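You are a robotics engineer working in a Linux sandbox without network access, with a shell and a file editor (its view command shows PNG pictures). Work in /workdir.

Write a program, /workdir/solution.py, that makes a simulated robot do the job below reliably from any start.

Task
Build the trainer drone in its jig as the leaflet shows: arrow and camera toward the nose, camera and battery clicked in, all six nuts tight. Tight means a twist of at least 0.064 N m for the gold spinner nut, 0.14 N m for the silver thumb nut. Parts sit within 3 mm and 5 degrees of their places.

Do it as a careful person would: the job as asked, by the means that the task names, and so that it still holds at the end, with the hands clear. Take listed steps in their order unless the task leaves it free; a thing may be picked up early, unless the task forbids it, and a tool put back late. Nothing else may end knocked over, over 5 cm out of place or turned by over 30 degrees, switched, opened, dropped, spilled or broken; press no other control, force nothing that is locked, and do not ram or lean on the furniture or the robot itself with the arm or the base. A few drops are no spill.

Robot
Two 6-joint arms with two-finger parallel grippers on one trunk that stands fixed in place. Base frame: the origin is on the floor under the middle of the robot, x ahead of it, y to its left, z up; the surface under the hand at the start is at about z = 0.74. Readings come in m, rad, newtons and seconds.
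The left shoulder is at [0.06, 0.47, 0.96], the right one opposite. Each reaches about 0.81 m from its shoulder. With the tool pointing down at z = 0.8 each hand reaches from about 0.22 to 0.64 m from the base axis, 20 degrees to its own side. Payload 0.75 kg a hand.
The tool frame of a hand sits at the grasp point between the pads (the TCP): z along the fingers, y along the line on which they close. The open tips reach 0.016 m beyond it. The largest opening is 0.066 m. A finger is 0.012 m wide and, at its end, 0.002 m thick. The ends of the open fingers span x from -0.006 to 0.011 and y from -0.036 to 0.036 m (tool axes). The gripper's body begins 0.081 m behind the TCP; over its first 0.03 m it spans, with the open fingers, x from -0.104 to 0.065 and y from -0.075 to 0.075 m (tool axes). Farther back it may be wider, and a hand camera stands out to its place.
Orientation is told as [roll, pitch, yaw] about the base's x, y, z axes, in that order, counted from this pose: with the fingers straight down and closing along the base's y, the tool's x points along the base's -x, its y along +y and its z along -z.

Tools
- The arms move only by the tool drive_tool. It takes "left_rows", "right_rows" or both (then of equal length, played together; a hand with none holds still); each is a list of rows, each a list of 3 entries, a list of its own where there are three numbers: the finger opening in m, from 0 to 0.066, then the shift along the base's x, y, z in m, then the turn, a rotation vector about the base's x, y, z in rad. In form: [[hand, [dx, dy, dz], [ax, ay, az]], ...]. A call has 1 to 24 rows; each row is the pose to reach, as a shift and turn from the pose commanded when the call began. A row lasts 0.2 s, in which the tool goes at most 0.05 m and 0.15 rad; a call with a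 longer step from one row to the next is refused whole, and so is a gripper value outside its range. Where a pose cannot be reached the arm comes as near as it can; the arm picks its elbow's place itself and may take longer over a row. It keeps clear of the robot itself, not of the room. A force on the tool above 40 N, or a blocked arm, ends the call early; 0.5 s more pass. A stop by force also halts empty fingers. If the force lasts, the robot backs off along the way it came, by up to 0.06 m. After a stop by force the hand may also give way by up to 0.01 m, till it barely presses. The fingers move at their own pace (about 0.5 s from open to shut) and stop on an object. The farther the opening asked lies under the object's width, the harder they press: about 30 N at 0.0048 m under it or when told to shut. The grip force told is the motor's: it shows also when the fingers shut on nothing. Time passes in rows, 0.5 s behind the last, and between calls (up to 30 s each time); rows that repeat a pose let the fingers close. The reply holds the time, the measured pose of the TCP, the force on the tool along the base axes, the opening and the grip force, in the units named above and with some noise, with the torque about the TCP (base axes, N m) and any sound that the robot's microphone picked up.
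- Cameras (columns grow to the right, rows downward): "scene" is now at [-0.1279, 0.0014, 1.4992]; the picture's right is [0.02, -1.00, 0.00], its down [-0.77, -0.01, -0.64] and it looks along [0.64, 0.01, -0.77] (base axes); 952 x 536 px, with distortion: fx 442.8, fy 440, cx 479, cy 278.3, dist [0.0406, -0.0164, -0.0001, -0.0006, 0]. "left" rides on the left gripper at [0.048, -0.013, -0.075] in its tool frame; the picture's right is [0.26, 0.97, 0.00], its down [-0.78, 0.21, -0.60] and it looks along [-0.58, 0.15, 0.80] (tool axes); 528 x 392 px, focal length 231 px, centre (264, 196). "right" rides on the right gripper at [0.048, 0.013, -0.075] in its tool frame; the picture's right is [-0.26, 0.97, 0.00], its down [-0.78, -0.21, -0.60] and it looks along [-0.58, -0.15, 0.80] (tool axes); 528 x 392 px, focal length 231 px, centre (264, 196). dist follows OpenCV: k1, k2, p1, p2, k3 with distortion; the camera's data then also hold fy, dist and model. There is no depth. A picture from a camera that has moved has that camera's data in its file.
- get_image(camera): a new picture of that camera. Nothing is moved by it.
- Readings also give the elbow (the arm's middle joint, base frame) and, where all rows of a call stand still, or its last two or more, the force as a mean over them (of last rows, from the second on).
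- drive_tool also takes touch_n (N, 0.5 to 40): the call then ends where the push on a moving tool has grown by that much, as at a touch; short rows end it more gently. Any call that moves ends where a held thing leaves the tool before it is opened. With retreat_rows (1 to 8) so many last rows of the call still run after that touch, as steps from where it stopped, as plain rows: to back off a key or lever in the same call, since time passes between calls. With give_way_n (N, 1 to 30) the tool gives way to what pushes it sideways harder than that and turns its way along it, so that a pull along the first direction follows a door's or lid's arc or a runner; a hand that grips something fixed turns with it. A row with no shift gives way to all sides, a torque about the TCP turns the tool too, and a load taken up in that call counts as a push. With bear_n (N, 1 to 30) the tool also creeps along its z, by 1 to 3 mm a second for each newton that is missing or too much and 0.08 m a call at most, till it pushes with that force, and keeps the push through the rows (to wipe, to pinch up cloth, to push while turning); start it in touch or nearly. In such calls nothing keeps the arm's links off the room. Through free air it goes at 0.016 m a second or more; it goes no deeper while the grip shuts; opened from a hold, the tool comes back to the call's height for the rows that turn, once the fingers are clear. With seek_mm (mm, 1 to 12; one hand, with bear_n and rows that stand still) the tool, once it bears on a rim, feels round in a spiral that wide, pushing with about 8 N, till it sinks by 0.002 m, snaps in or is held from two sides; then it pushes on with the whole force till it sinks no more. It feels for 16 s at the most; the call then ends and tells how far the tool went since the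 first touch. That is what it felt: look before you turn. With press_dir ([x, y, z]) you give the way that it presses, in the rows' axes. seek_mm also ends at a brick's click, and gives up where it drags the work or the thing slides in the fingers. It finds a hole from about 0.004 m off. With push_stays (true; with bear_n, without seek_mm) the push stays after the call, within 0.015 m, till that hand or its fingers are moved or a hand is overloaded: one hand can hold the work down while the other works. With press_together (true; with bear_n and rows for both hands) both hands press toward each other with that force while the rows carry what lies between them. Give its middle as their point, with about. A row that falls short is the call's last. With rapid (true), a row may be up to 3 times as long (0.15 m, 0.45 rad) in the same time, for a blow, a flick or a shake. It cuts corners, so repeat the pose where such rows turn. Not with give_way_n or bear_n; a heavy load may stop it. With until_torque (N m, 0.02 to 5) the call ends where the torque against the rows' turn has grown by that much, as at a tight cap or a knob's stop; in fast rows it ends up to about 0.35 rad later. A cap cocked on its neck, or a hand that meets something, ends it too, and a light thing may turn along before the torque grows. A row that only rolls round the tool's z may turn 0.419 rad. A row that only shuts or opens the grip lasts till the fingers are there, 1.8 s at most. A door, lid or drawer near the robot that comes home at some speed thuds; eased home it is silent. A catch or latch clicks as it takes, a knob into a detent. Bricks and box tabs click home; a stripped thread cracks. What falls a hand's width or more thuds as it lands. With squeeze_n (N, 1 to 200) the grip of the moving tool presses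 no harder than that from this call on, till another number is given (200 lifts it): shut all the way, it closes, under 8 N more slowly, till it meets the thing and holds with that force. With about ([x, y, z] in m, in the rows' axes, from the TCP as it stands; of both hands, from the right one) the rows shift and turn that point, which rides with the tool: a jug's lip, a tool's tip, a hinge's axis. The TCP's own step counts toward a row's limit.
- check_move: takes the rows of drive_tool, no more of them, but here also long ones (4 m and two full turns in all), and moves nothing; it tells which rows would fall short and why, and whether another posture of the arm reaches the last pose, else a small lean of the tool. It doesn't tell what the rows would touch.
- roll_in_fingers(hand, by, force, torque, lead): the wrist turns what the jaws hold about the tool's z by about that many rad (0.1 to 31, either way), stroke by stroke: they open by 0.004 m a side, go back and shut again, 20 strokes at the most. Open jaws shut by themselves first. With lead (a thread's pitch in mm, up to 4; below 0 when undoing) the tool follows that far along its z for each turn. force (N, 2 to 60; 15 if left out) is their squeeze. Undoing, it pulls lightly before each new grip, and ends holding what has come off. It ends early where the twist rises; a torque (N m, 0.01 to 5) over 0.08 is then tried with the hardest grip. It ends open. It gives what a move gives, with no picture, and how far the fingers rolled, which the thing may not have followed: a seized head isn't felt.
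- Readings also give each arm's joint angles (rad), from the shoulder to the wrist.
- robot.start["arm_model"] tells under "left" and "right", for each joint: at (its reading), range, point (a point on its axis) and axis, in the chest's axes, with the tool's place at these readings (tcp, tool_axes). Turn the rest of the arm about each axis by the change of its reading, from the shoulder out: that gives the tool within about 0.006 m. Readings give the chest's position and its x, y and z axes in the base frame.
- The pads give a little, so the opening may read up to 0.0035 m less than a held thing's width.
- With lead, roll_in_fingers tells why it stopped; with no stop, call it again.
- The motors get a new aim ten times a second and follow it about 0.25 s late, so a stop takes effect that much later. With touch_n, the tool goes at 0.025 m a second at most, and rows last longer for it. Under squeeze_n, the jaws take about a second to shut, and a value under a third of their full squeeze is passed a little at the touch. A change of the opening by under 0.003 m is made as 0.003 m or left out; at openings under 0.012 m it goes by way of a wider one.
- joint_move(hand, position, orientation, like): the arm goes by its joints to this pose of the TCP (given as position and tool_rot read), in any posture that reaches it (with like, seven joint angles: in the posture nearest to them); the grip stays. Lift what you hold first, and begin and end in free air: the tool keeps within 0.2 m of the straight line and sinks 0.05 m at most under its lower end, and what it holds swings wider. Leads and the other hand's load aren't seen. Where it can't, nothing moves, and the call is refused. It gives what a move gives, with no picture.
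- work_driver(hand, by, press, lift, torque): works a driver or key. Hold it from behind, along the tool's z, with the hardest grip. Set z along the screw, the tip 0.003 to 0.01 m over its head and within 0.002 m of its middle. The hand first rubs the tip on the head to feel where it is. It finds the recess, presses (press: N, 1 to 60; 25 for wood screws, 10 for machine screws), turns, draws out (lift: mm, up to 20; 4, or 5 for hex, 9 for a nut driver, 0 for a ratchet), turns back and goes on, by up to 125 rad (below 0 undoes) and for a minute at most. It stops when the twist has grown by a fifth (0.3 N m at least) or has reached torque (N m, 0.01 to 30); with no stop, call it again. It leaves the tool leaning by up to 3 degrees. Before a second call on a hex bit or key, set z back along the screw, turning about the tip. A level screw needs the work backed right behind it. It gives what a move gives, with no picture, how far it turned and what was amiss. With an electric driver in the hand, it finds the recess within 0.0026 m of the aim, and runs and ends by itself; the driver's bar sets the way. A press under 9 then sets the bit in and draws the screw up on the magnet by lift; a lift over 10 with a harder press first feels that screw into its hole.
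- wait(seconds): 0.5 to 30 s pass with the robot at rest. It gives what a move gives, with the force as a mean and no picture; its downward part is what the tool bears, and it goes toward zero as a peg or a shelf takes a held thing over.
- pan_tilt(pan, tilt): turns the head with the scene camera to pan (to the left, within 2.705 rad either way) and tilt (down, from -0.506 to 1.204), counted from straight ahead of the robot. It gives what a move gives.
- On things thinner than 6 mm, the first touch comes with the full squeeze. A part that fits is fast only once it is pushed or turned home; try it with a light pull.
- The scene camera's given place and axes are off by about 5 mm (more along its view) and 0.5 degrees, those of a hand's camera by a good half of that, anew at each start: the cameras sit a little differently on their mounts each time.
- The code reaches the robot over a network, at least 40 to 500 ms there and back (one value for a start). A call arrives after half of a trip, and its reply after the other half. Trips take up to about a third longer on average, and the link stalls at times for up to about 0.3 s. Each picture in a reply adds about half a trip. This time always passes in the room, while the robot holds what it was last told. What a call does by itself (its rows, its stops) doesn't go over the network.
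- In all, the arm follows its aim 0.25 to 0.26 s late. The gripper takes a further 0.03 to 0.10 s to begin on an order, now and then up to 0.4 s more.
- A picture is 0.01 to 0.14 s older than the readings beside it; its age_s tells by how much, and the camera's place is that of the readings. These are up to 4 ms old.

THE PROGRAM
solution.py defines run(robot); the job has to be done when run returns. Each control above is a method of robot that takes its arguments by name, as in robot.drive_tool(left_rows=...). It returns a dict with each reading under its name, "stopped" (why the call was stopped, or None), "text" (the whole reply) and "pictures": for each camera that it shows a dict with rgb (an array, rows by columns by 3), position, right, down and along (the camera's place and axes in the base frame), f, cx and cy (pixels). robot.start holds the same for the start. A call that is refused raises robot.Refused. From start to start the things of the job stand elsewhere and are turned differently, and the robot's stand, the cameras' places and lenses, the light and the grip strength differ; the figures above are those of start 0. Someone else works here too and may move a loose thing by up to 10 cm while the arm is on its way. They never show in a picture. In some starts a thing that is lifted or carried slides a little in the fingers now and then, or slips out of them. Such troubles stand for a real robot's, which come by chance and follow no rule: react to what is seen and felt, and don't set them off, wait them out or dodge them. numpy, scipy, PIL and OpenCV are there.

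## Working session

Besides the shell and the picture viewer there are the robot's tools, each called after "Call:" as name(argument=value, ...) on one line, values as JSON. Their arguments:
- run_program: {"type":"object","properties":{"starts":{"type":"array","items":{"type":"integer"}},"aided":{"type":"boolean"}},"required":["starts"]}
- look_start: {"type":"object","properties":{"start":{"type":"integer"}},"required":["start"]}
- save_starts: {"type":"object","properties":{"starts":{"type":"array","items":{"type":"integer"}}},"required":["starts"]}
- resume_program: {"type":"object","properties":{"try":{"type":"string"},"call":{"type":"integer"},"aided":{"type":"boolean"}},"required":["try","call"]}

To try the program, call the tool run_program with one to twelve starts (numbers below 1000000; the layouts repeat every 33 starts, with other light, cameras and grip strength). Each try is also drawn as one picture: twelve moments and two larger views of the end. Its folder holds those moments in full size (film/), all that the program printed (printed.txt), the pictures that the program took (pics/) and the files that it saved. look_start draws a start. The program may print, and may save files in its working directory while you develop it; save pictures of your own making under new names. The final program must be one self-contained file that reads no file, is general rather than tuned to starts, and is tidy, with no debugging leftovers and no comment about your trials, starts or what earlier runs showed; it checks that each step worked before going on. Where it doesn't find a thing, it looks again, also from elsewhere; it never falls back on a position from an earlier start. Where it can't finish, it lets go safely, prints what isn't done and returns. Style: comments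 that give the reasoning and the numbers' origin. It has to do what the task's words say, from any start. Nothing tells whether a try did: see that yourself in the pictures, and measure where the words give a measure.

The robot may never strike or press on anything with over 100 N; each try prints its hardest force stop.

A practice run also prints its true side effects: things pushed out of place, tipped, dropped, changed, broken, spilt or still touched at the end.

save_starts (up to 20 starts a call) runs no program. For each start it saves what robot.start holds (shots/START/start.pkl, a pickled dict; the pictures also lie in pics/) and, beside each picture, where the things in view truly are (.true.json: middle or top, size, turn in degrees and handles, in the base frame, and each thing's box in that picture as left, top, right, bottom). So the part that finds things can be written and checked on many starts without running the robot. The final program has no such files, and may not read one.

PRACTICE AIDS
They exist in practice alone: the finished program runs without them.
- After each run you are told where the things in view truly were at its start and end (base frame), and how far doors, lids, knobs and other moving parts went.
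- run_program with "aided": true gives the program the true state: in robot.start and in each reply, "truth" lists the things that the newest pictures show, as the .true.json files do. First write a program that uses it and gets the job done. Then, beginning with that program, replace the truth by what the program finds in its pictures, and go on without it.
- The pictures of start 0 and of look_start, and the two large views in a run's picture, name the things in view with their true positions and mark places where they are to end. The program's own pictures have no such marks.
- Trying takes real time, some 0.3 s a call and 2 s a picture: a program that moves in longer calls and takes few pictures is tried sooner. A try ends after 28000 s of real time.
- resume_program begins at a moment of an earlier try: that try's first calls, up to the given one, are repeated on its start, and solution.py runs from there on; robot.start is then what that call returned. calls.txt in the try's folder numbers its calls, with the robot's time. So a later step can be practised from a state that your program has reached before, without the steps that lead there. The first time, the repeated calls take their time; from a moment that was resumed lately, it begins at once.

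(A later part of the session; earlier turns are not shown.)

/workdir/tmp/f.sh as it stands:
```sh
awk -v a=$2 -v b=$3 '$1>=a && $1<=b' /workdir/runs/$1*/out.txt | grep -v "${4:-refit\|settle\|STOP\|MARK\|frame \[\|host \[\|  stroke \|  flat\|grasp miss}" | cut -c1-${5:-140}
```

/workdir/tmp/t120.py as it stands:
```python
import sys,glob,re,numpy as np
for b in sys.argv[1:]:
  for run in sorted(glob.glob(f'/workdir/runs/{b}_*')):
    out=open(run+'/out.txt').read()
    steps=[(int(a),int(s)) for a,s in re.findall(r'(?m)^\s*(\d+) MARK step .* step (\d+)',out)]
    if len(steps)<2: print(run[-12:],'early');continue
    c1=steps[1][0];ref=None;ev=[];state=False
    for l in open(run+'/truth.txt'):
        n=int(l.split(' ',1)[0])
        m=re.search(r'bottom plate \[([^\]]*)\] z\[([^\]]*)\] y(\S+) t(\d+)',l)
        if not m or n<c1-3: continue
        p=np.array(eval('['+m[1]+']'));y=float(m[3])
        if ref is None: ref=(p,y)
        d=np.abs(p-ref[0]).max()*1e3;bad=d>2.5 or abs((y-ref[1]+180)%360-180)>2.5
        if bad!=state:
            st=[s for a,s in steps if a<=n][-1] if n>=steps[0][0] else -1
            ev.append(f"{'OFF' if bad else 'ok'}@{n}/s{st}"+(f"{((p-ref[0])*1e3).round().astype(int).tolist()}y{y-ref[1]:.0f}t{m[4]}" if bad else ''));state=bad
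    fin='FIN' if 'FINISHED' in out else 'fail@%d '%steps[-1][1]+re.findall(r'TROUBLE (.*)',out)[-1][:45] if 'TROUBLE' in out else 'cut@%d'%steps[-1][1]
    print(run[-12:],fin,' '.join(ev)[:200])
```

```bash
cd /workdir; python tmp/t120.py 040 041 042 049 051; cat dev/x3.py dev/dlog.py
```

```text
040_start101 fail@10 the right hand was stopped: stopped in row 13 
040_start102 fail@17 no hand gets at the spinner nut  
040_start103 fail@18 the spinner nut is not where it should be  
040_start104 FIN 
040_start105 fail@10 the right hand was stopped: stopped in row 16 OFF@587/s9[2, 3, 7]y0t6 ok@589/s9 OFF@636/s9[5, 2, 13]y0t9 ok@638/s9
040_start106 FIN 
040_start107 fail@10 the left hand was stopped: stopped in row 23  
040_start108 fail@10 no hand gets at the thumb nut  OFF@668/s10[0, 6, 4]y5t3
041_start109 fail@17 the frame does not lie flat in the jig  
041_start110 fail@5 the clamp plate is nowhere to be seen  
041_start111 FIN 
041_start112 fail@18 the frame does not lie flat in the jig  OFF@1632/s18[-5, 2, 19]y-2t9
041_start113 fail@1 the right hand was stopped: stopped in row 5  
041_start114 fail@16 the spinner nut is not where it should be  OFF@1128/s16[9, -3, 20]y6t13
041_start115 fail@10 the thumb nut is not where it should be  
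041_start116 fail@16 no hand gets at the spinner nut  
041_start117 FIN 
041_start118 fail@17 no hand gets at the spinner nut  
041_start119 FIN OFF@192/s2[1, 2, 4]y0t3 ok@193/s2
041_start120 fail@16 no hand gets at the spinner nut  OFF@305/s5[1, 6, 5]y0t12 ok@306/s5 OFF@478/s9[3, 1, 6]y0t4 ok@479/s9
042_start121 FIN 
042_start122 fail@10 the thumb nut is not where it should be  OFF@926/s10[0, 6, 4]y5t2
042_start123 FIN 
042_start124 FIN 
042_start125 FIN 
042_start126 FIN 
042_start127 fail@17 the spinner nut is not down on its seat  
042_start128 FIN 
042_start129 FIN 
042_start130 fail@10 no hand gets at the spinner nut  
042_start131 fail@9 the thumb nut does not go in  OFF@544/s9[6, 4, 6]y-17t0
042_start132 FIN 
049_start133 FIN 
049_start134 FIN 
049_start135 FIN 
049_start136 fail@10 the thumb nut is nowhere to be seen  
049_start137 FIN 
049_start138 fail@15 the blue propeller is nowhere to be seen  
049_start139 fail@16 no hand can turn the spinner nut  
049_start140 FIN 
049_start141 FIN 
049_start142 FIN 
049_start143 FIN OFF@1577/s16[0, 1, 3]y-1t1 ok@1578/s16
049_start144 fail@15 the blue propeller is nowhere to be seen  
051_start145 FIN 
051_start146 fail@16 no hand gets at the spinner nut  
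051_start147 fail@5 the clamp plate does not sit right  OFF@189/s1[-3, 6, 13]y9t10
051_start148 FIN 
051_start149 FIN 
051_start150 fail@16 no hand gets at the spinner nut  
051_start151 FIN 
051_start152 fail@2 the grey motor arm is nowhere to be seen  
051_start153 FIN 
051_start154 FIN OFF@953/s10[2, -1, 3]y-1t2 ok@954/s10
051_start155 FIN 
051_start156 fail@9 the thumb nut does not go in  OFF@462/s9[4, 0, 3]y1t2
from build import *
import build
import dlog,traceback,contextlib,time,os
np.set_printoptions(precision=4,suppress=True,linewidth=200)
def limit(troubles=6,done=99,wall=1e9):
    n=[0];t0=time.time()
    def stop(b,tag):
        n[0]+=tag=='trouble'
        return n[0]>=troubles or time.time()-t0>wall*60 or (tag=='step' and b.done>=done)
    return stop
def run(robot,resume=None,stop=None,then=None,**patch):
    t0=time.time();dlog.S.on=True;dlog.S.stop=stop;robot=dlog.Proxy(robot)
    with contextlib.redirect_stdout(open('out.txt','w')):
        try:
            if resume:
                b=dlog.restore('/workdir/runs/'+resume,robot)
                for k in('last_seen','penalty'): b.__dict__.setdefault(k,{})
                for h in b.hands:
                    for k,v in dict(best_match=0.,doubt=2.,held_width=None,expected=None).items(): h.__dict__.setdefault(k,v)
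                b.__dict__.update(patch);b.__dict__.setdefault('last_carried',None);b.__dict__.setdefault('phantoms',[])
                for h in b.hands: h.__dict__.setdefault('clicked',False)
                b.last_seen={k:v if np.ndim(v)==2 else pose(None,v) for k,v in b.last_seen.items()}
                for i,p in enumerate(b.built):
                    p.spins=p.kind in PROPS
                    if p.step is None: p.step=i
            else:
                b=Builder(robot);b.persist(b.set_up);b.persist(b.survey,b.has_all)
                log('missing',[k.name for k in KIT if b.missing(k)])
            then(b) if then else b.build(getattr(b,'done',0))
            b.withdraw();log('FINISHED',b.undone())
        except dlog.Done: pass
        except Exception: print(traceback.format_exc())
        import resource;log('END rss',resource.getrusage(0).ru_maxrss//1024,'cpu',time.process_time(),'clock',dlog.S.clock,'wall',time.time()-t0)
"""development only: logging, overlay pictures, checkpoints"""
import numpy as np,pickle,sys,time,math
class S: t0=time.time();calls=0;n=0;on=False;truth={};clock=0;pics=True;stop=None
def show(T):
    from geo import turn_of
    return '['+' '.join(f'{x*1e3:.1f}' for x in T[:3,3])+' | '+' '.join(f'{math.degrees(x):.1f}' for x in turn_of(T))+']'
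def log(*a):
    if S.on: print(f'{S.calls:4d}',*[f'{x:.2f}' if isinstance(x,float) else np.round(x,3) if isinstance(x,np.ndarray) else x for x in a],flush=True)
def note(tag,view,bodies,others=[]):
    if not(S.on and S.pics): return
    S.n+=1;import copy
    v=dict(rgb=view.rgb,white=view.white,T=view.T,f=view.f,centre=view.centre,size=view.size)
    import os;os.makedirs('notes',exist_ok=True)
    from parts import KIT,JIG,RACK,PEG_BOARD,LEAFLET
    names={id(k.shape):k.name for k in list(KIT)+[JIG,RACK,PEG_BOARD,LEAFLET]}
    enc=lambda L:[(names.get(id(s)) or s.solids,T) for s,T in L]
    pickle.dump((v,enc(bodies),enc(others)),open(f'notes/{S.calls:04d}_{S.n:04d}_{tag.replace(" ","-")}.pkl','wb'))
class P(pickle.Pickler):
    def persistent_id(s,o):
        if type(o).__name__=='Kind': return ('kind',o.name)
        if type(o).__name__=='Proxy': return ('robot',0)
class U(pickle.Unpickler):
    def persistent_load(s,p):
        from parts import KIT,JIG,RACK,PEG_BOARD,LEAFLET
        return s.robot if p[0]=='robot' else {k.name:k for k in list(KIT)+[JIG,RACK,PEG_BOARD,LEAFLET]}[p[1]]
class Done(BaseException): pass
def mark(b,tag):
    if not S.on: return
    import os;os.makedirs('marks',exist_ok=True)
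    P(open(f'marks/{S.calls}.pkl','wb')).dump(b);log('MARK',tag,f'clock {S.clock:.0f} cpu {time.process_time():.0f} wall {time.time()-S.t0:.0f} step {getattr(b,"done",-1)}')
    if S.stop and S.stop(b,tag): raise Done
def restore(path,robot):
    u=U(open(path,'rb'));u.robot=robot;S.calls=int(path.split('/')[-1][:-4]);return u.load()
class Proxy:
    def __init__(s,r): s.r=r;s.start=r.start;s.Refused=r.Refused;s.f=open('replies.txt','w')
    def __getattr__(s,name):
        def call(**k):
            S.calls+=1
            try: o=getattr(s.r,name)(**k)
            except s.r.Refused as e: log('REFUSED',name,e);raise
            S.clock=o.get('clock',S.clock)
            if o.get('truth'):
                S.truth=o['truth']
                with open('truth.txt','a') as f: f.write(f'{S.calls} '+'; '.join(f"{t['name']} {t.get('centre')} z{t.get('foot_top_z')} y{t.get('yaw')} t{t.get('tilt')}" for t in S.truth)+'\n')
            if name!='get_image': s.f.write(f'--- {S.calls} {name} { {a:b for a,b in k.items() if "rows" not in a} }\n{o["text"]}\n');s.f.flush()
            if o.get('stopped'): log('STOP',name,o['stopped'])
            for l in o['text'].split('\n'):
                if 'heard' in l: log('SOUND',l)
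            return o
        return call
def truth(name,seat,near=.06):
    t=sorted([t for t in S.truth if name in t['name']],key=lambda t:math.dist(t['centre'][:2],seat[:2,3]))
    return t and math.dist(t[0]['centre'][:2],seat[:2,3])<near and (t[0]['centre'][:2],t[0]['foot_top_z'][0],t[0]['yaw'],t[0]['tilt']) or ''
```

```bash
cd /workdir; cat tmp/t100.py; python tmp/t100.py 051 | cut -c1-170; bash tmp/f.sh 051_start155 1431 1560 'settle\|refit\|in view' 170 | head -90
```

```text
import glob,re,sys
for b in sys.argv[1:]:
  for d in sorted(glob.glob(f'/workdir/runs/{b}_*')):
    L=open(d+'/out.txt').read().split('\n');kind=None
    for i,l in enumerate(L):
        m=re.match(r'\s*(\d+) move (.*?) (left|right)',l)
        if m: kind=m.group(2);lean=l.split('lean')[-1];side=m.group(3)[0];probe=None
        if ' probed ' in l: probe=l.split('probed')[1]
        if 'MARK engaged' in l and 'nut' in kind:
            pk=[x for x in L[max(0,i-8):i] if ' peck ' in x]
            seen=[x for x in L[i-2:i] if ' seen ' in x or 'probed' in x]
            ih=[x for x in L[i-8:i] if 'in hand' in x]
            nx=[x for x in L[i:i+22] if re.match(r'\s*\d+ nut ',x)][:2];mt=[x.split()[2] for x in L[i:i+22] if '  match ' in x][:2]
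            print(d[-3:],kind[:5],side,lean.strip()[:2],' '.join(seen[-1].split()),'lvl',pk[-1].split()[-1] if pk else '', 'pr',probe.split()[-1],'ih',' '.join(ih[-1].split()[3:6]),ih[-1].split()[-2],'|',mt,re.sub(r'\(\[.*?\],','(',nx[-1].split('->')[1]) if nx else '')
145 thumb r 15 550 seen 6 [-0.8 -0.5 1.5] lvl -4.79 pr 7.8] ih [0.4 0.0 -1.6 0.79 | ['0.68', '0.63']  [-0.1  0.3  5.7] ( 0.811, -157.0, 0)
145 thumb l 30 645 seen 0 [-0.6 0.6 1.6] lvl -3.37 pr 8.7] ih [-0.2 -0.2 -1.2 0.82 | ['0.56', '0.57']  [0.4 0.1 5.5] ( 0.811, 55.0, 0)
145 spinn l 42 1199 seen 1 [-0.7 0.1 -0.4] lvl -1.60 pr 3.4] ih [0.1 -0.1 -0.3 0.57 | ['0.63', '0.58']  [-1.2  2.7  4.6] 
145 spinn r 42 1383 seen 1 [ 0.2 -0.5 0.3] lvl -1.79 pr 5.1] ih [-0.1 -0.0 -0.4 0.55 | ['0.69', '0.59']  [-0.8 -0.4  5.8] 
145 spinn l 36 1600 seen 1 [-0.2 0.7 0.5] lvl -1.40 pr 3.9] ih [-0.6 -0.1 -0.8 0.59 | ['0.56', '0.55']  [-2.1 -1.8  4.8] 
145 spinn l 42 1802 seen 0 [-1.6 0.6 0. ] lvl -1.70 pr 3.4] ih [-1.6 -0.1 -0.7 0.57 | ['0.40', '0.39']  [0.3 0.  5.7] 
146 thumb r 41 532 seen 0 [ 1.6 -0.9 2.3] lvl -3.15 pr 9.1] ih [0.8 0.5 0.7 0.69 | ['0.71', '0.67']  [-0.4  0.5  5.2] ( 0.811, -145.0, 0)
146 thumb l 36 619 seen 1 [-0.8 -0.9 0.5] lvl -2.99 pr 8.2] ih [-0.2 -0.2 1.3 0.73 | ['0.72', '0.66']  [0.2 0.7 4.7] ( 0.811, 85.0, 0)
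146 spinn l 22 1288 seen 10 [-0.9 -2.3 1.3] lvl 2.69 pr 1.1] ih [0.0 0.1 -0.1 0.52 | ['0.10'] 
148 thumb l 35 472 seen 0 [-0.1 -1.3 0.6] lvl -3.30 pr 7.5] ih [0.3 -0.1 -1.6 0.57 | ['0.61', '0.65']  [-0.  -0.2  4.8] ( 0.811, 51.0, 0)
148 thumb l 18 1070 seen 0 [ 0.1 -1.7 1.1] lvl -3.82 pr ] ih [0.1 -0.1 -0.1 0.63 | ['0.58', '0.52']  [-0.3  0.3  5.6] ( 0.811, 173.0, 0)
148 spinn l 48 1615 seen 3 [-0.5 -1.8 -0.6] lvl -1.49 pr 3.2] ih [1.2 -0.1 0.8 0.55 | ['0.57', '0.60']  [ 2.1 -0.2  5. ] 
148 spinn r 36 1820 seen 0 [1. 0.4 1.2] lvl -1.46 pr ] ih [-0.2 0.0 -0.6 0.56 | ['0.62', '0.57']  [-3.1 -2.7  5.4] 
148 spinn l 31 2041 seen 0 [-0.6 -0.2 0.8] lvl -1.72 pr 4.1] ih [0.2 0.0 -0.3 0.61 | ['0.56', '0.55']  [-2.3 -1.7  5.7] 
148 spinn l 48 2240 seen 2 [-1.4 -1.7 -1.2] lvl -1.53 pr 2.9] ih [1.0 0.1 -0.1 0.47 | ['0.28', '0.37']  [-1.8  1.9  5.3] 
149 thumb l 35 557 seen 0 [ 0.5 -0.6 0.1] lvl -3.18 pr 7.4] ih [0.9 -0.0 -0.2 0.68 | ['0.73', '0.65']  [-0.3  0.4  4.3] ( 0.811, -129.0, 0)
149 thumb l 11 670 seen 0 [ 0.1 -1.7 1.2] lvl -3.06 pr 8.4] ih [0.2 -0.2 -0.9 0.64 | ['0.54', '0.51']  [0.2 0.9 5.6] ( 0.811, -129.0, 0)
149 spinn l 36 1190 seen 1 [ 0.7 -1.5 -0.2] lvl -1.16 pr ] ih [-0.2 0.1 -0.9 0.50 | ['0.49', '0.59']  [-1.2  2.1  5.3] 
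149 spinn r 42 1375 seen 0 [0.3 0.6 0.6] lvl -1.56 pr 4.3] ih [0.2 0.0 -0.2 0.52 | ['0.69', '0.66']  [2.4 2.7 5.6] 
149 spinn l 30 1571 seen 0 [ 2.3 0.4 -0.5] lvl -1.47 pr 3.1] ih [-0.6 0.3 0.7 0.57 | ['0.55', '0.55']  [-1.9 -1.3  4.4] 
149 spinn l 36 1773 seen 27 [ 1.3 -0.5 0.9] lvl 2.47 pr 0.4] ih [0.3 -0.1 -0.9 0.58 | ['0.32', '0.32']  [-1.7  1.7  6. ] 
150 thumb l 15 603 seen 8 [-0.2 -0.9 0.1] lvl -2.75 pr ] ih [1.7 -0.2 -3.4 0.71 | ['0.63', '0.65']  [0.2 0.1 5.4] ( 0.811, -38.0, 0)
150 thumb l 3. 773 seen 16 [-1.5 -0.7 -0.2] lvl -2.11 pr 4.9] ih [0.9 0.2 -0.6 0.68 | ['0.50', '0.51']  [1.4 1.2 5.9] ( 0.811, -99.0, 0)
150 spinn l 33 1281 seen 3 [ 0.6 -2.4 -0.9] lvl 7.02 pr -3.2] ih [-0.1 0.4 0.2 0.42 | ['0.19'] 
151 thumb r 18 469 seen 0 [1.2 0.8 0.4] lvl -3.37 pr 7.3] ih [1.4 -0.0 -1.4 0.73 | ['0.66', '0.65']  [-0.3  0.2  5.2] ( 0.811, 144.0, 0)
151 thumb l 41 555 seen 1 [-0.3 -0.5 0.6] lvl -3.46 pr 7.6] ih [2.2 -0.3 0.2 0.72 | ['0.55', '0.53']  [-0.6 -0.6  5.5] ( 0.811, 34.0, 0)
151 spinn l 36 1110 seen 0 [ 0.3 -0.5 0.5] lvl -1.74 pr 4.7] ih [1.2 -0.1 -0.2 0.50 | ['0.70', '0.64']  [ 3.7 -4.4  5.5] 
151 spinn r 35 1369 seen 0 [ 0.1 1.2 -0.1] lvl -1.65 pr 3.9] ih [-1.1 -0.0 -0.9 0.51 | ['0.64', '0.59']  [-1.  -0.5  5.5] 
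151 spinn l 42 1595 seen 1 [0.5 0.8 0.3] lvl -1.58 pr ] ih [0.4 -0.0 0.5 0.57 | ['0.42', '0.45']  [1.8 1.6 5.6] 
151 spinn r 54 1785 seen 1 [-0.3 -0.1 -0.6] lvl -1.54 pr 3.1] ih [-0.0 -0.3 0.4 0.52 | ['0.44', '0.36']  [ 3.4 -3.   5.5] 
153 thumb r 30 452 seen 4 [1.5 0.7 1.8] lvl -0.65 pr 5.3] ih [1.4 -0.0 -1.1 0.72 | ['0.68', '0.68']  [-0.9  0.8  5.5] ( 0.811, 173.0, 0)
153 thumb l 12 599 seen 0 [ 0.7 -1.5 0.9] lvl -2.99 pr 7.5] ih [0.4 -0.1 -1.1 0.66 | ['0.70', '0.66']  [-0.4  0.3  4.6] ( 0.811, -96.0, 0)
153 spinn l 48 1127 seen 1 [-0.3 -1.5 0.3] lvl -1.84 pr 4.2] ih [0.2 0.1 -0.2 0.44 | ['0.49', '0.47']  [ 1.  -1.1  5.5] 
153 spinn r 30 1377 seen 0 [0.4 0.7 0. ] lvl -1.44 pr ] ih [-0.4 0.1 -0.5 0.62 | ['0.68', '0.63']  [-2.1 -1.9  5.5] 
153 spinn l 38 1809 seen 0 [-0.4 -0.4 -0.4] lvl -1.83 pr 3.2] ih [0.7 0.0 -1.3 0.57 | ['0.50', '0.38']  [-0.4  0.3  3.9] 
153 spinn l 42 1960 seen 0 [ 0.8 -1.9 0.2] lvl -1.88 pr 4.3] ih [0.4 -0.1 -0.9 0.50 | ['0.45', '0.39']  [ 1.8 -1.8  4.7] 
154 thumb l 29 554 seen 2 [ 2.1 -0.9 1.3] lvl -3.60 pr ] ih [1.9 -0.1 -0.1 0.77 | ['0.69', '0.71']  [-0.5  0.3  5.6] ( 0.811, -158.0, 0)
154 thumb l 12 694 seen 1 [ 0.7 -2.2 1.9] lvl -3.68 pr 9.6] ih [0.1 -0.4 -0.9 0.71 | ['0.54', '0.47']  [0.5 0.2 6.4] ( 0.811, -37.0, 0)
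154 spinn l 36 1366 seen 0 [ 0.2 -0.9 1. ] lvl -1.67 pr 4.8] ih [0.9 0.0 -0.7 0.58 | ['0.49', '0.46']  [-2.2  1.   5.9] 
154 spinn r 42 1633 seen 0 [0.6 0.4 1. ] lvl -1.72 pr ] ih [-0.0 0.0 -0.9 0.54 | ['0.71', '0.69']  [0.8 0.4 5.2] 
154 spinn l 48 1815 seen 0 [-1.1 -1.2 -2.1] lvl -1.53 pr 2.5] ih [0.8 0.2 0.1 0.49 | ['0.47', '0.50']  [-2.9 -2.   5.1] 
154 spinn l 42 2005 seen 0 [ 1.4 -1.8 0.7] lvl -1.35 pr 4.1] ih [0.5 -0.1 -0.2 0.56 | ['0.44', '0.42']  [ 0.6 -1.1  5.9] 
155 thumb l 18 611 seen 0 [ 1.8 1.1 -0.3] lvl -3.70 pr 7.7] ih [1.2 -0.0 0.1 0.78 | ['0.69', '0.69']  [-0.   0.2  5.5] ( 0.811, 52.0, 0)
155 thumb l 12 764 seen 18 [1.2 2.1 0.9] lvl -3.79 pr 8.3] ih [0.3 -0.2 -0.5 0.63 | ['0.66', '0.64']  [ 0.3 -0.2  5.3] ( 0.811, -51.0, 0)
155 spinn l 17 1273 seen 0 [ 1.6 0.7 -0.8] lvl -1.86 pr 3.8] ih [-0.1 0.1 -0.4 0.51 | ['0.51', '0.52']  [ 2.8 -2.4  5.3] 
155 spinn r 25 1494 seen 7 [0.7 1.7 1. ] lvl 2.44 pr 3.1] ih [-0.2 -0.0 0.2 0.47 | ['0.14'] 
155 spinn l 36 1614 seen 0 [ 1.9 0.2 -0.5] lvl -1.29 pr ] ih [0.5 0.0 -0.3 0.59 | ['0.72', '0.67']  [2.  0.6 5.1] 
155 spinn l 42 1789 seen 0 [1.3 0.4 0.2] lvl -1.47 pr 4.3] ih [0.6 -0.1 0.5 0.61 | ['0.59', '0.58']  [-1.9 -2.3  5. ] 
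155 spinn l 48 1920 seen 0 [1.8 0.7 1.7] lvl -1.55 pr 5.6] ih [0.3 -0.2 0.3 0.52 | ['0.49', '0.44']  [-0.1  0.5  5.9] 
156 thumb l 30 438 seen 0 [1.4 1. 1.9] lvl -3.17 pr 8.7] ih [1.1 -0.1 -0.6 0.78 | ['0.73', '0.69']  [-0.6 -0.1  5.5] ( 0.811, 98.0, 0)
1431    match 0.30 0.54
1431 TIGHT 1.08 
1431 MARK step clock 4156 cpu 221 wall 2564 step 17
1437 inspect spinner nut [-0.5 -0.2 -0.2 | 0.1 1.2 -0.1] 0.72 foot 0.07 tilt 0.01 at [0.374 0.298 0.747]
1437    flat 0.72 foot 0.15
1437 move spinner nut left 3.54 False [371.4 -85.1 747.0 | 80.9 46.7 46.7] hold [0.  0.  6.5] lean 19.12
1443 grasp miss [0.3 0.1 -0.5 | 0.1 0.4 0.3]
1444 closed 12.50 of 13.80 [-0.0 -0.3 -0.5 | 0.0 0.3 0.4]
1446 in hand [-0.6 -0.0 -0.4 | 0.0 0.0 -0.3] 0.58 12.50
1446    slid [-0.8 0.1 -0.0 | 0.0 0.0 -0.4] 0.58
1446    slid [-0.8 0.3 7.5 | -0.9 41.7 1.7] 0.60
1446 MARK held clock 4192 cpu 226 wall 2582 step 17
1450 in hand [-0.7 -0.0 -0.2 | 0.0 0.0 -0.0] 0.60 12.20
1450    slid [-0.9 0.0 0.2 | 0.0 0.0 -0.1] 0.61
1451 set down [-0.1 -1.7 -0.1 | -0.3 0.0 -0.2]
1460 inspect spinner nut [-3.3 -3.1 0.0 | -11.3 -4.7 -9.3] 0.70 foot -2.85 tilt 11.58 at [ 0.378 -0.093  0.746]
1460 move spinner nut right 2.80 True [589.1 60.0 803.7 | -0.1 0.0 150.5] hold [0.  0.  6.5] lean 25.73
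1465 grasp miss [0.4 -0.8 -0.3 | 0.1 0.1 0.5]
1466 closed 12.50 of 13.80 [0.9 -1.6 -0.3 | 0.3 0.1 0.5]
1468 in hand [0.1 0.4 0.6 | 0.0 0.0 0.2] 0.52 12.20
1468    slid [-0.7 0.2 2.7 | 0.0 -0.1 0.1] 0.58
1468    slid [-1.0 -0.3 2.8 | -0.5 34.2 0.1] 0.66
1468 MARK held clock 4251 cpu 230 wall 2605 step 17
1471 in hand [-0.1 -0.0 -0.0 | 0.0 -0.0 0.1] 0.48 12.20
1471    slid [-2.2 -0.4 -0.2 | 0.1 0.0 0.6] 0.52
1471 frame [-2.2 0.2 0.9 | -0.3 -0.3 -0.5] 0.45 3417.63
1471 hub [0.2 -1.8 0.2 | 0.0 -0.1 -0.5] 0.65 492.31
1473 in hand [-0.2 -0.0 0.2 | -0.0 -0.0 -0.1] 0.47 12.20
1473    slid [-1.1 -0.2 2.8 | 0.0 0.0 -0.1] 0.51
1473 frame [-2.1 0.1 1.0 | -0.1 -0.2 -0.3] 0.48 3628.76
1473 hub [0.5 -1.4 0.1 | 0.0 -0.1 -0.6] 0.70 528.75
1475 peck [-2.972  2.968] [-2.   2.9  8.1] [-1.9  3.3  3. ] inf
1476 in hand [-0.1 0.1 0.2 | -0.0 -0.0 -0.0] 0.48 12.20
1476    slid [-1.0 -0.1 2.9 | -0.0 0.0 -0.2] 0.52
1476 frame [-1.7 -0.0 1.0 | -0.2 -0.1 -0.3] 0.44 3897.01
1476 hub [0.6 -1.3 -0.0 | 0.0 -0.1 -0.6] 0.71 570.83
1476 probed [-1.9  3.3  3.1]
1478 peck [-0.314  0.027] [-1.6  1.1  3.3] [0.1 1.8 2.8] 2.14
1480 peck [ 0.082 -0.244] [1.9 0.4 9.6] [1.  2.1 2.1] 1.43
1482 peck [-0.3   -0.568] [ 0.7 -0.   9.9] [0.7 0.  2.9] 2.19
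1484 peck [-0.913 -0.605] [-1.1  1.3 10.5] [-0.7  0.2  2.8] 2.12
1485 in hand [-0.2 -0.0 0.3 | -0.0 0.0 0.1] 0.46 12.20
1485    slid [-1.0 -0.2 2.7 | 0.0 -0.0 -0.0] 0.50
1485 frame [-2.2 -0.1 1.0 | -0.2 -0.2 -0.5] 0.48 3873.05
1485 hub [0.2 -1.1 0.1 | 0.0 -0.1 -0.8] 0.68 527.45
1485 seen 3 [-0.2  0.9  2.7]
1487 peck [-0.828 -1.074] [-0.2  0.4 10.3] [0.6 0.2 2.7] 2.15
1489 peck [-0.871 -1.433] [ 1.3 -1.2  7.3] [ 1.7 -0.3  3. ] 2.45
1491 peck [-1.323 -1.383] [-0.1 -1.   7.7] [0.5 0.3 2.7] 2.15
1493 peck [-1.633 -1.361] [-0.4  0.2  9.1] [0.3 0.4 3. ] 2.44
1494 in hand [-0.2 -0.0 0.2 | 0.0 -0.0 0.3] 0.47 12.20
1494    slid [-1.1 -0.2 2.8 | -0.0 0.0 -0.2] 0.54
1494 frame [-1.5 -0.1 0.9 | -0.1 0.0 -0.2] 0.45 3834.18
1494 hub [0.3 -0.7 0.1 | 0.0 -0.1 -1.0] 0.69 529.99
1494 seen 7 [0.7 1.7 1. ]
1494 MARK engaged clock 4306 cpu 232 wall 2639 step 17
1494 down [0.2 -1.9 1.0 | -0.6 0.5 -0.4]
1496 stroke left 80.00 lean -32.00  pad 8.69
1501 frame [-0.9 0.2 1.1 | -0.2 -0.5 0.1] 0.40 1533.00
1501    match 0.14 0.04
1501 TROUBLE the spinner nut is not where it should be 
1501 MARK trouble clock 4328 cpu 232 wall 2646 step 17
1514 inspect spinner nut [0.2 -0.9 -0.4 | 0.0 -2.5 -0.0] 0.75 foot -0.92 tilt 0.00 at [0.566 0.007 0.746]
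1514    flat 0.74 foot -1.01
1514 sighted [(array([0.566, 0.007, 0.747]), False)]
1514 search spinner nut 1 -> 0 [(array([0.545, 0.621, 0.747]), np.float64(0.76)), (array([0.286, 0.289, 0.747]), np.float64(0.72)), (array([0.566, 0.007, 0.747]), np.floa
1518 inspect spinner nut [-0.8 -1.7 0.5 | -3.4 2.8 -1.9] 0.77 foot -1.65 tilt 3.37 at [0.567 0.008 0.746]
1518    flat 0.75 foot -0.66
1522 PLACED white propeller [-0.3 0.1 0.4 | -0.0 0.0 0.0] 0.71 free [-0.2 -0.1 0.7 | -0.2 -0.0 -0.0] 0.71
1522 spin [1.6 1.6 1.6 1.6 1.6 2.1 9.  9.  9.  9.  9.  1.9]
1522 poke right 0.86 [0.589 0.015 0.794] [0.545 0.051 0.794]
1536 PLACED white propeller [0.3 0.1 0.1 | 0.0 -0.0 -0.0] 0.73 free [0.2 -0.0 0.2 | 0.2 -0.0 0.0] 0.73
1536 spin [9.  3.1 9.  2.3 1.7 1.6 1.6 1.6 1.6 1.6 4.7 9. ]
1536 move spinner nut right 5.14 False [388.6 -94.9 747.0 | 52.4 -90.7 -90.7] hold [-2.   0.   9.2] lean 37.21
1543 inspect spinner nut [0.6 0.3 0.7 | 0.0 -1.1 1.9] 0.72 foot 0.29 tilt 0.00 at [0.566 0.008 0.747]
1543    flat 0.71 foot 0.30
1550 grasp miss [0.5 1.3 0.8 | -0.3 0.1 0.1]
1551 closed 12.20 of 20.00 [1.2 0.6 0.2 | -0.0 0.3 0.2]
1551 TROUBLE the fingers missed the spinner nut 
1551 MARK trouble clock 4468 cpu 243 wall 2694 step 17
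```

```bash
cd /workdir; awk '/^--- (184|185|187|188|189) /{p=1} /^--- (186|190) /{p=0} p' runs/051_start147/replies.txt | cut -c1-330 | grep -v "^right\|^chest\|^head"; grep -n "^187\|^188\|^189" runs/051_start147/calls.txt | cut -c1-200; cat dev/arm.py
```

```text
--- 184 drive_tool {}
clock: 414.1
left_position: [0.589, 0.1369, 0.7957]
left_tool_rot: [-0.056, 0.134, 2.213]
left_wrist_force: [-12.9, 8.9, 9.5]
left_mean force: [-14.21, 9.98, 9.1]
left_ft_torque: [-0.16, 0.68, -0.1]
left_width: 0.0269
left_grip_force: 31.3
left_joint angles: [0.564, 1.148, 0.0, 0.539, -0.003, 1.307, 2.779]
left_elbow: [0.3121, 0.3109, 1.028]
left joints allow a turn about the tool's z of: [5.76, -0.175]
--- 185 drive_tool {}
clock: 416.5
left_position: [0.5912, 0.1408, 0.7946]
left_tool_rot: [-0.058, 0.134, 2.21]
left_wrist_force: [-6.2, 3.9, 8.6]
left_mean force: [-0.98, 0.92, 8.75]
left_ft_torque: [-0.19, 0.68, -0.17]
left_width: 0.0269
left_grip_force: 31.2
left_joint angles: [0.557, 1.15, 0.0, 0.541, -0.003, 1.304, 2.77]
left_elbow: [0.313, 0.3129, 1.0281]
left joints allow a turn about the tool's z of: [5.76, -0.175]
--- 187 drive_tool {}
clock: 419.4
left_position: [0.575, 0.1551, 0.7944]
left_tool_rot: [-0.061, -0.008, 2.251]
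left_wrist_force: [25.8, -15.3, -1.3]
left_ft_torque: [0.15, 0.36, -0.14]
left_width: 0.0265
left_grip_force: 31.3
left_joint angles: [0.569, 1.21, 0.0, 0.419, -0.061, 1.503, 2.822]
left_elbow: [0.3139, 0.3079, 1.011]
left joints allow a turn about the tool's z of: [5.76, -0.175]
stops so far: 1, the hardest at 40 N
stopped in row 8 (left hand): the force on the tool passed its limit at 40 N (the readings are from after the stop); the commanded pose is now the measured one
--- 188 drive_tool {}
clock: 421.1
left_position: [0.576, 0.1533, 0.8006]
left_tool_rot: [-0.061, -0.004, 2.252]
left_wrist_force: [-8.9, 5.9, -0.8]
left_mean force: [-10.13, 6.74, 0.15]
left_ft_torque: [-0.21, -0.43, -0.17]
left_width: 0.0265
left_grip_force: 31.1
left_joint angles: [0.571, 1.22, 0.0, 0.375, -0.059, 1.529, 2.824]
left_elbow: [0.314, 0.307, 1.0069]
stops so far: 1, the hardest at 40 N
--- 189 drive_tool {}
clock: 423.0
left_position: [0.5649, 0.1683, 0.8265]
left_tool_rot: [-0.066, -0.021, 2.279]
left_wrist_force: [-22.6, 15.4, 0.1]
left_ft_torque: [0.32, 0.28, -0.07]
left_width: 0.0269
left_grip_force: 31.0
left_joint angles: [0.562, 1.051, 0.0, 0.627, -0.07, 1.466, 2.847]
left_elbow: [0.3049, 0.3151, 1.0571]
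left joints allow a turn about the tool's z of: [5.76, -0.175]
stops so far: 2, the hardest at 40 N
stopped in row 6 (left hand): the force on the tool passed its limit at 40 N (the readings are from after the stop); the commanded pose is now the measured one
187:187 419.4 s drive_tool
188:188 421.1 s drive_tool
189:189 423.0 s drive_tool
from parts import *
#--
# Both arms, from robot.start["arm_model"]: waist, shoulder, elbow, forearm roll, wrist pitch, wrist roll.
SHOULDER = {'left': np.array([0.0598, 0.47, 0.96]), 'right': np.array([0.0598, -0.47, 0.96])}
MIRROR = {'left': -1, 'right': 1}
UPPER_ARM, CRANK, FOREARM, WRIST = math.hypot(0.3, 0.06), math.atan2(0.06, 0.3), 0.3, 0.2
# The joints' ranges, less a margin for their offsets and slack. The elbow and the wrist also keep a bend, as
# near a straight joint a small step of the tool is a large one for the arm.
LOWEST = np.array([-1.2, -0.9, 0.58, -2.0, 0.25, -2.95])
HIGHEST = np.array([1.9, 1.19, 2.6, 2.0, 2.1, 2.95])
# No aim goes beyond these: the robot would give up on it, and the commanded pose would be lost.
STOPS = LOWEST - (0.02, 0.1, 0.16, 0.1, 0.1, 0.1), HIGHEST + (0.1, 0.026, 0.1, 0.1, 0.1, 0.1)
DOWN = np.diag([-1.0, 1.0, -1.0])
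WIDEST = 0.066


def forward(side, q):
    s = MIRROR[side]
    upper = rot_z(s * q[0]) @ rot_y(q[1])
    fore = upper @ rot_y(q[2])
    R = fore @ rot_z(s * q[3]) @ rot_y(q[4]) @ rot_z(s * q[5])
    return pose(R, SHOULDER[side] + upper @ (0.06, 0, 0.3) + fore[:, 2] * FOREARM + R[:, 2] * WRIST)


def inverse(side, T):
    """The joint angles for one tool pose or a stack of them. Out of reach, the elbow comes out straight."""
    s, R = MIRROR[side], T[..., :3, :3]
    w = T[..., :3, 3] - R[..., 2] * WRIST - SHOULDER[side]
    d = np.clip(norm(w), 0.05, UPPER_ARM + FOREARM - 1e-9)
    waist = np.arctan2(w[..., 1], w[..., 0])
    shoulder = (np.arctan2(norm(w[..., :2]), w[..., 2]) - CRANK
                - np.arccos((UPPER_ARM ** 2 + d ** 2 - FOREARM ** 2) / (2 * UPPER_ARM * d)))
    elbow = CRANK + np.arccos((d ** 2 - UPPER_ARM ** 2 - FOREARM ** 2) / (2 * UPPER_ARM * FOREARM))
    ca, sa, cb, sb = (f(a)[..., None] for a in (waist, shoulder + elbow) for f in (np.cos, np.sin))
    out, y = ca * R[..., 0, :] + sa * R[..., 1, :], ca * R[..., 1, :] - sa * R[..., 0, :]
    x, z = cb * out - sb * R[..., 2, :], sb * out + cb * R[..., 2, :]
    return np.stack([s * waist, shoulder, elbow, s * np.arctan2(y[..., 2], x[..., 2]),
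                     np.arccos(np.clip(z[..., 2], -1, 1)), s * np.arctan2(z[..., 1], -z[..., 0])], -1)


def tool_turn(heading, lean):
    """The tool leaning from straight down toward a heading, with its camera on the low side."""
    return rot_z(heading) @ rot_y(-lean) @ DOWN


# A finger in sections along the tool's z: z, then its x and its y (from the inner face of the tip), in mm.
FINGER_SECTIONS = np.array([(16, -1.75, 8.19, 0, 1.17), (-28, -18.1, 16.8, 4.53, 20.6), (-42, -23.3, 19.8, 6.0, 25.5),
                            (-62, -31, 22, 8.0, 27.5), (-82, -22, 21, 9.0, 28)])


def finger_solids(width):
    rings = [[(x0, y0, z), (x1, y0, z), (x1, y1, z), (x0, y1, z)] for z, x0, x1, y0, y1 in FINGER_SECTIONS]
    one = [loft(low, high, FINGER) for high, low in zip(rings, rings[1:])]
    one += moved([rod(0, 0, 7, 26, 9.5, FINGER, sides=12)], pose(rot_x(-math.pi / 2), (17.5 * MM, 0, -52 * MM)))
    one = moved(one, pose(None, (0, width / 2, 0)))
    return one + [(low[::-1] * (1, -1, 1), high[::-1] * (1, -1, 1), paint, smooth) for low, high, paint, smooth in one]
```

```bash
cd /workdir; bash tmp/f.sh 051_start148 545 1075 'settle\|refit\|in view\|slid\|in hand\|frame\|host\|  stroke\|again' 190 | head -90; cat dev/view.py | sed -n 95,190p
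```

```text
 553    match 0.60 0.60
 553 nut 0.66 -> [ 0.6 -0.5  0.6] ([0.507, -0.05], 0.806, -134.0, 0)
 554 MARK step clock 1356 cpu 132 wall 1012 step 10
 560 inspect thumb nut [-0.4 22.5 -2.8 | -4.2 -5.2 -6.6] 0.28 foot -6.41 tilt 14.55 at [ 0.551 -0.471  0.741]
 560 TROUBLE the thumb nut is not where it should be 
 560 MARK trouble clock 1370 cpu 134 wall 1019 step 10
 568 sighted []
 568 sighted []
 640 inspect thumb nut [-7.9 -0.2 -8.5 | 2.1 -36.5 6.1] 0.82 foot 0.69 tilt 12.38 at [0.557 0.01  0.752]
 640 sighted [(array([0.557, 0.01 , 0.752]), False)]
 640 survey 30 missing []
 640 search thumb nut 1 -> 0 [(array([0.557, 0.01 , 0.752]), np.float64(0.82))]
 644 inspect thumb nut [16.5 -13.9 -3.4 | -19.9 -130.6 -105.0] 0.75 foot -0.03 tilt 0.00 at [0.55  0.03  0.746]
 644    flat 0.75 foot -0.03
 644 TROUBLE the thumb nut is not where it should be 
 644 MARK trouble clock 1550 cpu 167 wall 1105 step 10
 653 sighted []
 653 sighted []
 725 inspect thumb nut [6.4 -0.1 7.1 | -0.6 145.8 12.9] 0.76 foot 9.66 tilt 5.74 at [0.556 0.017 0.76 ]
 725    flat 0.37 foot 10.32
 725 sighted [(array([0.556, 0.017, 0.76 ]), False)]
 725 survey 30 missing []
 725 search thumb nut 1 -> 0 [(array([0.556, 0.017, 0.76 ]), np.float64(0.76))]
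 729 inspect thumb nut [-7.1 2.1 -1.2 | -5.3 9.1 0.7] 0.27 foot 12.01 tilt 11.02 at [0.55  0.017 0.762]
 729    flat 0.21 foot 11.58
 729 TROUBLE the thumb nut is not where it should be 
 729 MARK trouble clock 1740 cpu 206 wall 1219 step 10
 737 sighted []
 737 sighted []
 809 inspect thumb nut [-8.2 7.5 0.7 | 89.8 16.3 13.0] 0.76 foot -0.07 tilt 0.00 at [0.554 0.029 0.75 ]
 809    flat 0.76 foot 0.04
 809 sighted [(array([0.56 , 0.028, 0.756]), True)]
 809 sighted []
 809 survey 30 missing ['thumb nut']
 881 inspect thumb nut [-9.4 -4.5 3.3 | 1.3 -9.4 4.2] 0.75 foot 12.94 tilt 9.77 at [ 0.545 -0.141  0.76 ]
 881    flat 0.73 foot 13.84
 881 sighted [(array([ 0.556, -0.136,  0.757]), True)]
 881 sighted []
 881 survey 30 missing ['thumb nut']
 948 sighted []
 948 survey 30 missing ['thumb nut']
 948 move blue propeller left 1.92 False [290.0 160.0 740.0 | 0.0 0.0 -75.0] hold [0. 0. 5.] lean 19.42
 953    sides 0.72 0.41 1.00
 953 inspect blue propeller [-0.1 -0.4 0.5 | -0.3 0.8 -0.1] 0.72 foot 19.98 tilt 0.26 at [0.524 0.192 0.764]
 953    flat 0.72 foot 20.03
 959 grasp miss [0.5 -1.3 -0.6 | 0.4 0.1 0.2]
 960 closed 10.60 of 12.60 [0.3 -0.2 -0.4 | 0.1 0.2 0.4]
 962 MARK held clock 2265 cpu 347 wall 1593 step 10
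 963 STOP drive_tool stopped in row 19 (left hand): the held thing left the tool; the commanded pose is now the measured one
 963 TROUBLE the left hand was stopped: stopped in row 19 (left hand): the held thing left the tool; the commanded pose is now the measured one 
 963 MARK trouble clock 2272 cpu 347 wall 1595 step 10
 976    sides 0.81 0.50 1.00
 976 inspect blue propeller [-0.2 -0.2 -0.0 | -0.3 -0.1 119.9] 0.81 foot -0.05 tilt 0.68 at [0.329 0.16  0.744]
 976    flat 0.81 foot -0.10
 976 sighted [(array([0.329, 0.16 , 0.744]), False)]
 976 search blue propeller 1 -> 0 [(array([0.525, 0.328, 0.763]), np.float64(0.83)), (array([0.329, 0.16 , 0.744]), np.float64(0.81))]
1047 inspect thumb nut [-0.2 -0.5 -0.8 | -0.4 0.8 2.8] 0.72 foot -0.73 tilt 0.02 at [0.505 0.157 0.746]
1047    flat 0.72 foot -0.75
1047 sighted [(array([0.505, 0.157, 0.747]), False)]
1047 survey 30 missing []
1047 search thumb nut 1 -> 0 [(array([0.505, 0.157, 0.747]), np.float64(0.72))]
1051 inspect thumb nut [0.1 0.1 -0.7 | -0.0 0.0 151.4] 0.68 foot -0.72 tilt 0.02 at [0.505 0.157 0.746]
1051    flat 0.68 foot -0.76
1051 move thumb nut left 0.38 True [405.4 -50.4 810.4 | -0.1 -0.0 164.8] hold [0. 0. 8.] lean 18.01
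1056 grasp miss [0.2 0.6 0.7 | 0.0 0.3 0.0]
1057 closed 17.60 of 19.60 [0.4 0.4 1.2 | 0.1 0.3 0.0]
1059 MARK held clock 2452 cpu 357 wall 1667 step 10
1066 peck [3.499 2.323] [ 3.4  3.  10.6] [4.4 0.7 8.5] inf
1067 probed [4.  0.8 8. ]
1069 peck [ 0.041 -0.233] [ 0.6 -0.8  8.5] [ 0.  -1.6  0.3] -3.82
1070 seen 0 [ 0.1 -1.7  1.1]
1070 MARK engaged clock 2476 cpu 358 wall 1682 step 10
1070 down [0.7 1.5 1.1 | 0.7 0.4 -0.4]
1072 stroke right 128.00 lean 0.00  pad 12.30


class Outline:
    """Points along the edges of a shape that a view should show, and the image edges found across them."""

    def __init__(self, view, shape, T, others, most):
        eye = apply(inv(T), view.eye)
        front1, front2 = (((eye - shape.a) * n).sum(1) > 0 for n in (shape.n1, shape.n2))
        edge = np.flatnonzero((front1 != front2) | (front1 & shape.sharp))
        a, b = (view.pixels(apply(T, p[edge])) for p in (shape.a, shape.b))
        length = np.minimum(norm(b - a), 600.0) * np.all((np.maximum(a, b) > 0) & (np.minimum(a, b) < view.size), 1)
        ends = np.cumsum(length)
        step = max(1.5, ends[-1] / (3 * most))
        at = np.arange(step / 2, ends[-1], step)
        k = np.searchsorted(ends, at)
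        edge, share = edge[k], 1 - (ends[k] - at) / length[k]
        points = shape.a[edge] + (shape.b - shape.a)[edge] * share[:, None]
        across = unit((b - a)[k] @ [[0, -1], [1, 0]])
        uv = view.pixels(apply(T, points))
        keep = np.flatnonzero(view.shows(uv))
        sides = np.vstack([uv[keep] + s * across[keep] for s in (-0.3, 0.3)])
        _, body, solid, paint = (x.reshape(2, -1) for x in view.cast([(shape, T)] + others, sides))
        own = (body == 0) & (solid == shape.owner[edge[keep]])
        keep, paint = keep[own.any(0)], paint[:, own.any(0)]
        self.view, self.paints, self.step = view, paint, step
        self.edge, self.share = edge[keep], share[keep]
        self.points, self.uv, self.across = points[keep], uv[keep], across[keep]
        # A stripe of paint under 1.5 px wide blurs into its neighbours, and its edges count for little.
        wider = view.cast([(shape, T)] + others, np.vstack([self.uv + s * self.across for s in (-1.5, 1.5)]))[3]
        self.weight = CONTRAST[paint[0], paint[1]] * np.where((wider.reshape(2, -1) == paint).all(0), 1, 0.3)

    def search(self, reach):
        """Keeps, for each point, the few image edges within reach whose two sides suit its paints best."""
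        offsets = np.arange(-2 * reach - 4, 2 * reach + 5) / 2
        line = self.uv[:, None] + offsets[:, None] * self.across[:, None]
        along = (self.across @ [[0, -1], [1, 0]])[:, None]
        profile = sum(self.view.colours(line + s * along) for s in (-1, 0, 1)) / 3
        slope = norm(profile[:, 5:-1] + profile[:, 4:-2] - profile[:, 2:-4] - profile[:, 1:-5]) / 2
        before, here, after = slope[:, :-2], slope[:, 1:-1], slope[:, 2:]
        peak = (here > before) & (here >= after) & self.view.shows(line[:, 4:-4], 1)
        where = offsets[4:-4] + 0.25 * (after - before) / np.maximum(2 * here - before - after, 1e-6)
        behind, ahead = profile[:, 1:-7], profile[:, 7:-1]
        strength = (here / (0.15 + (behind + ahead).mean(2) / 2)) ** 2
        worth = peak * strength / (strength + 0.15 ** 2)
        worth *= suits(behind, self.paints[0][:, None]) * suits(ahead, self.paints[1][:, None])
        best = np.argsort(-worth, 1)[:, :4]
        self.worth, self.found = np.take_along_axis(worth, best, 1), np.take_along_axis(where, best, 1)
        self.found[self.worth == 0] = 0

    def pull(self, points, spread):
        """The mean gap from each projected point to the image edges near it, and the trust in it (0 to 1)."""
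        gaps = self.found - ((self.view.pixels(points) - self.uv) * self.across).sum(1)[:, None]
        w = self.worth * np.exp(-0.5 * (gaps / spread) ** 2)
        total = w.sum(1)
        return (w * gaps).sum(1) / (total + 1e-9), total / (total + 0.15)

    def jacobian(self, points, centre):
        """How far the points move across their edges (px) for a shift and a turn about a centre."""
        c = (points - self.view.eye) @ self.view.T[:3, :3]
        g = np.column_stack([self.across, -(self.across * c[:, :2]).sum(1) / c[:, 2]]) * self.view.f / c[:, 2:]
        g = g @ self.view.T[:3, :3].T
        return np.hstack([g, np.cross(points - centre, g)])


def fit(views, shape, T, others, sd, reaches=(6, 3, 2), most=300, prior=None, pivot=None):
    """Moves a shape from pose T onto the image edges.

    sd (shifts, then turns about the pivot, in the world's axes) is how far it may lie from the prior pose.
    Returns the pose, the share of its outline that was found, and that outline's length in px.
    """
    prior, pivot = T if prior is None else prior, shape.middle if pivot is None else pivot
    stiffness = np.diag(1 / np.square(sd))
    match = length = 0.0
    for reach in reaches:
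        outlines = [o for o in (Outline(v, shape, T, others, most) for v in views) if len(o.uv) > 5]
        if not outlines:
            return T, 0.0, 0.0
        for o in outlines:
            o.search(reach)
        for spread in np.geomspace(0.6 * reach, max(0.6, 0.2 * reach), 5):
            centre = apply(T, pivot)
            away = np.r_[centre - apply(prior, pivot), turn_of(T[:3, :3] @ prior[:3, :3].T)]
            H, g, match, length = stiffness.copy(), -stiffness @ away, 0.0, 0.0
            for o in outlines:
                points = apply(T, o.points)
                gap, trust = o.pull(points, spread)
                J = o.jacobian(points, centre)
                # Neighbouring points share their errors: some 6 px of edge count as one measurement.
                w = trust * o.weight * min(1.0, o.step / 6) / (0.7 * spread) ** 2
                H += J.T @ (J * w[:, None])
                g += J.T @ (gap * w)
                match += trust @ o.weight * o.step
                length += o.weight.sum() * o.step
            d = np.linalg.solve(H, g)
            T = shifted(turned(T, rot(d[3:]), centre), d[:3])
    return T, match / max(length, 1e-6), length
```

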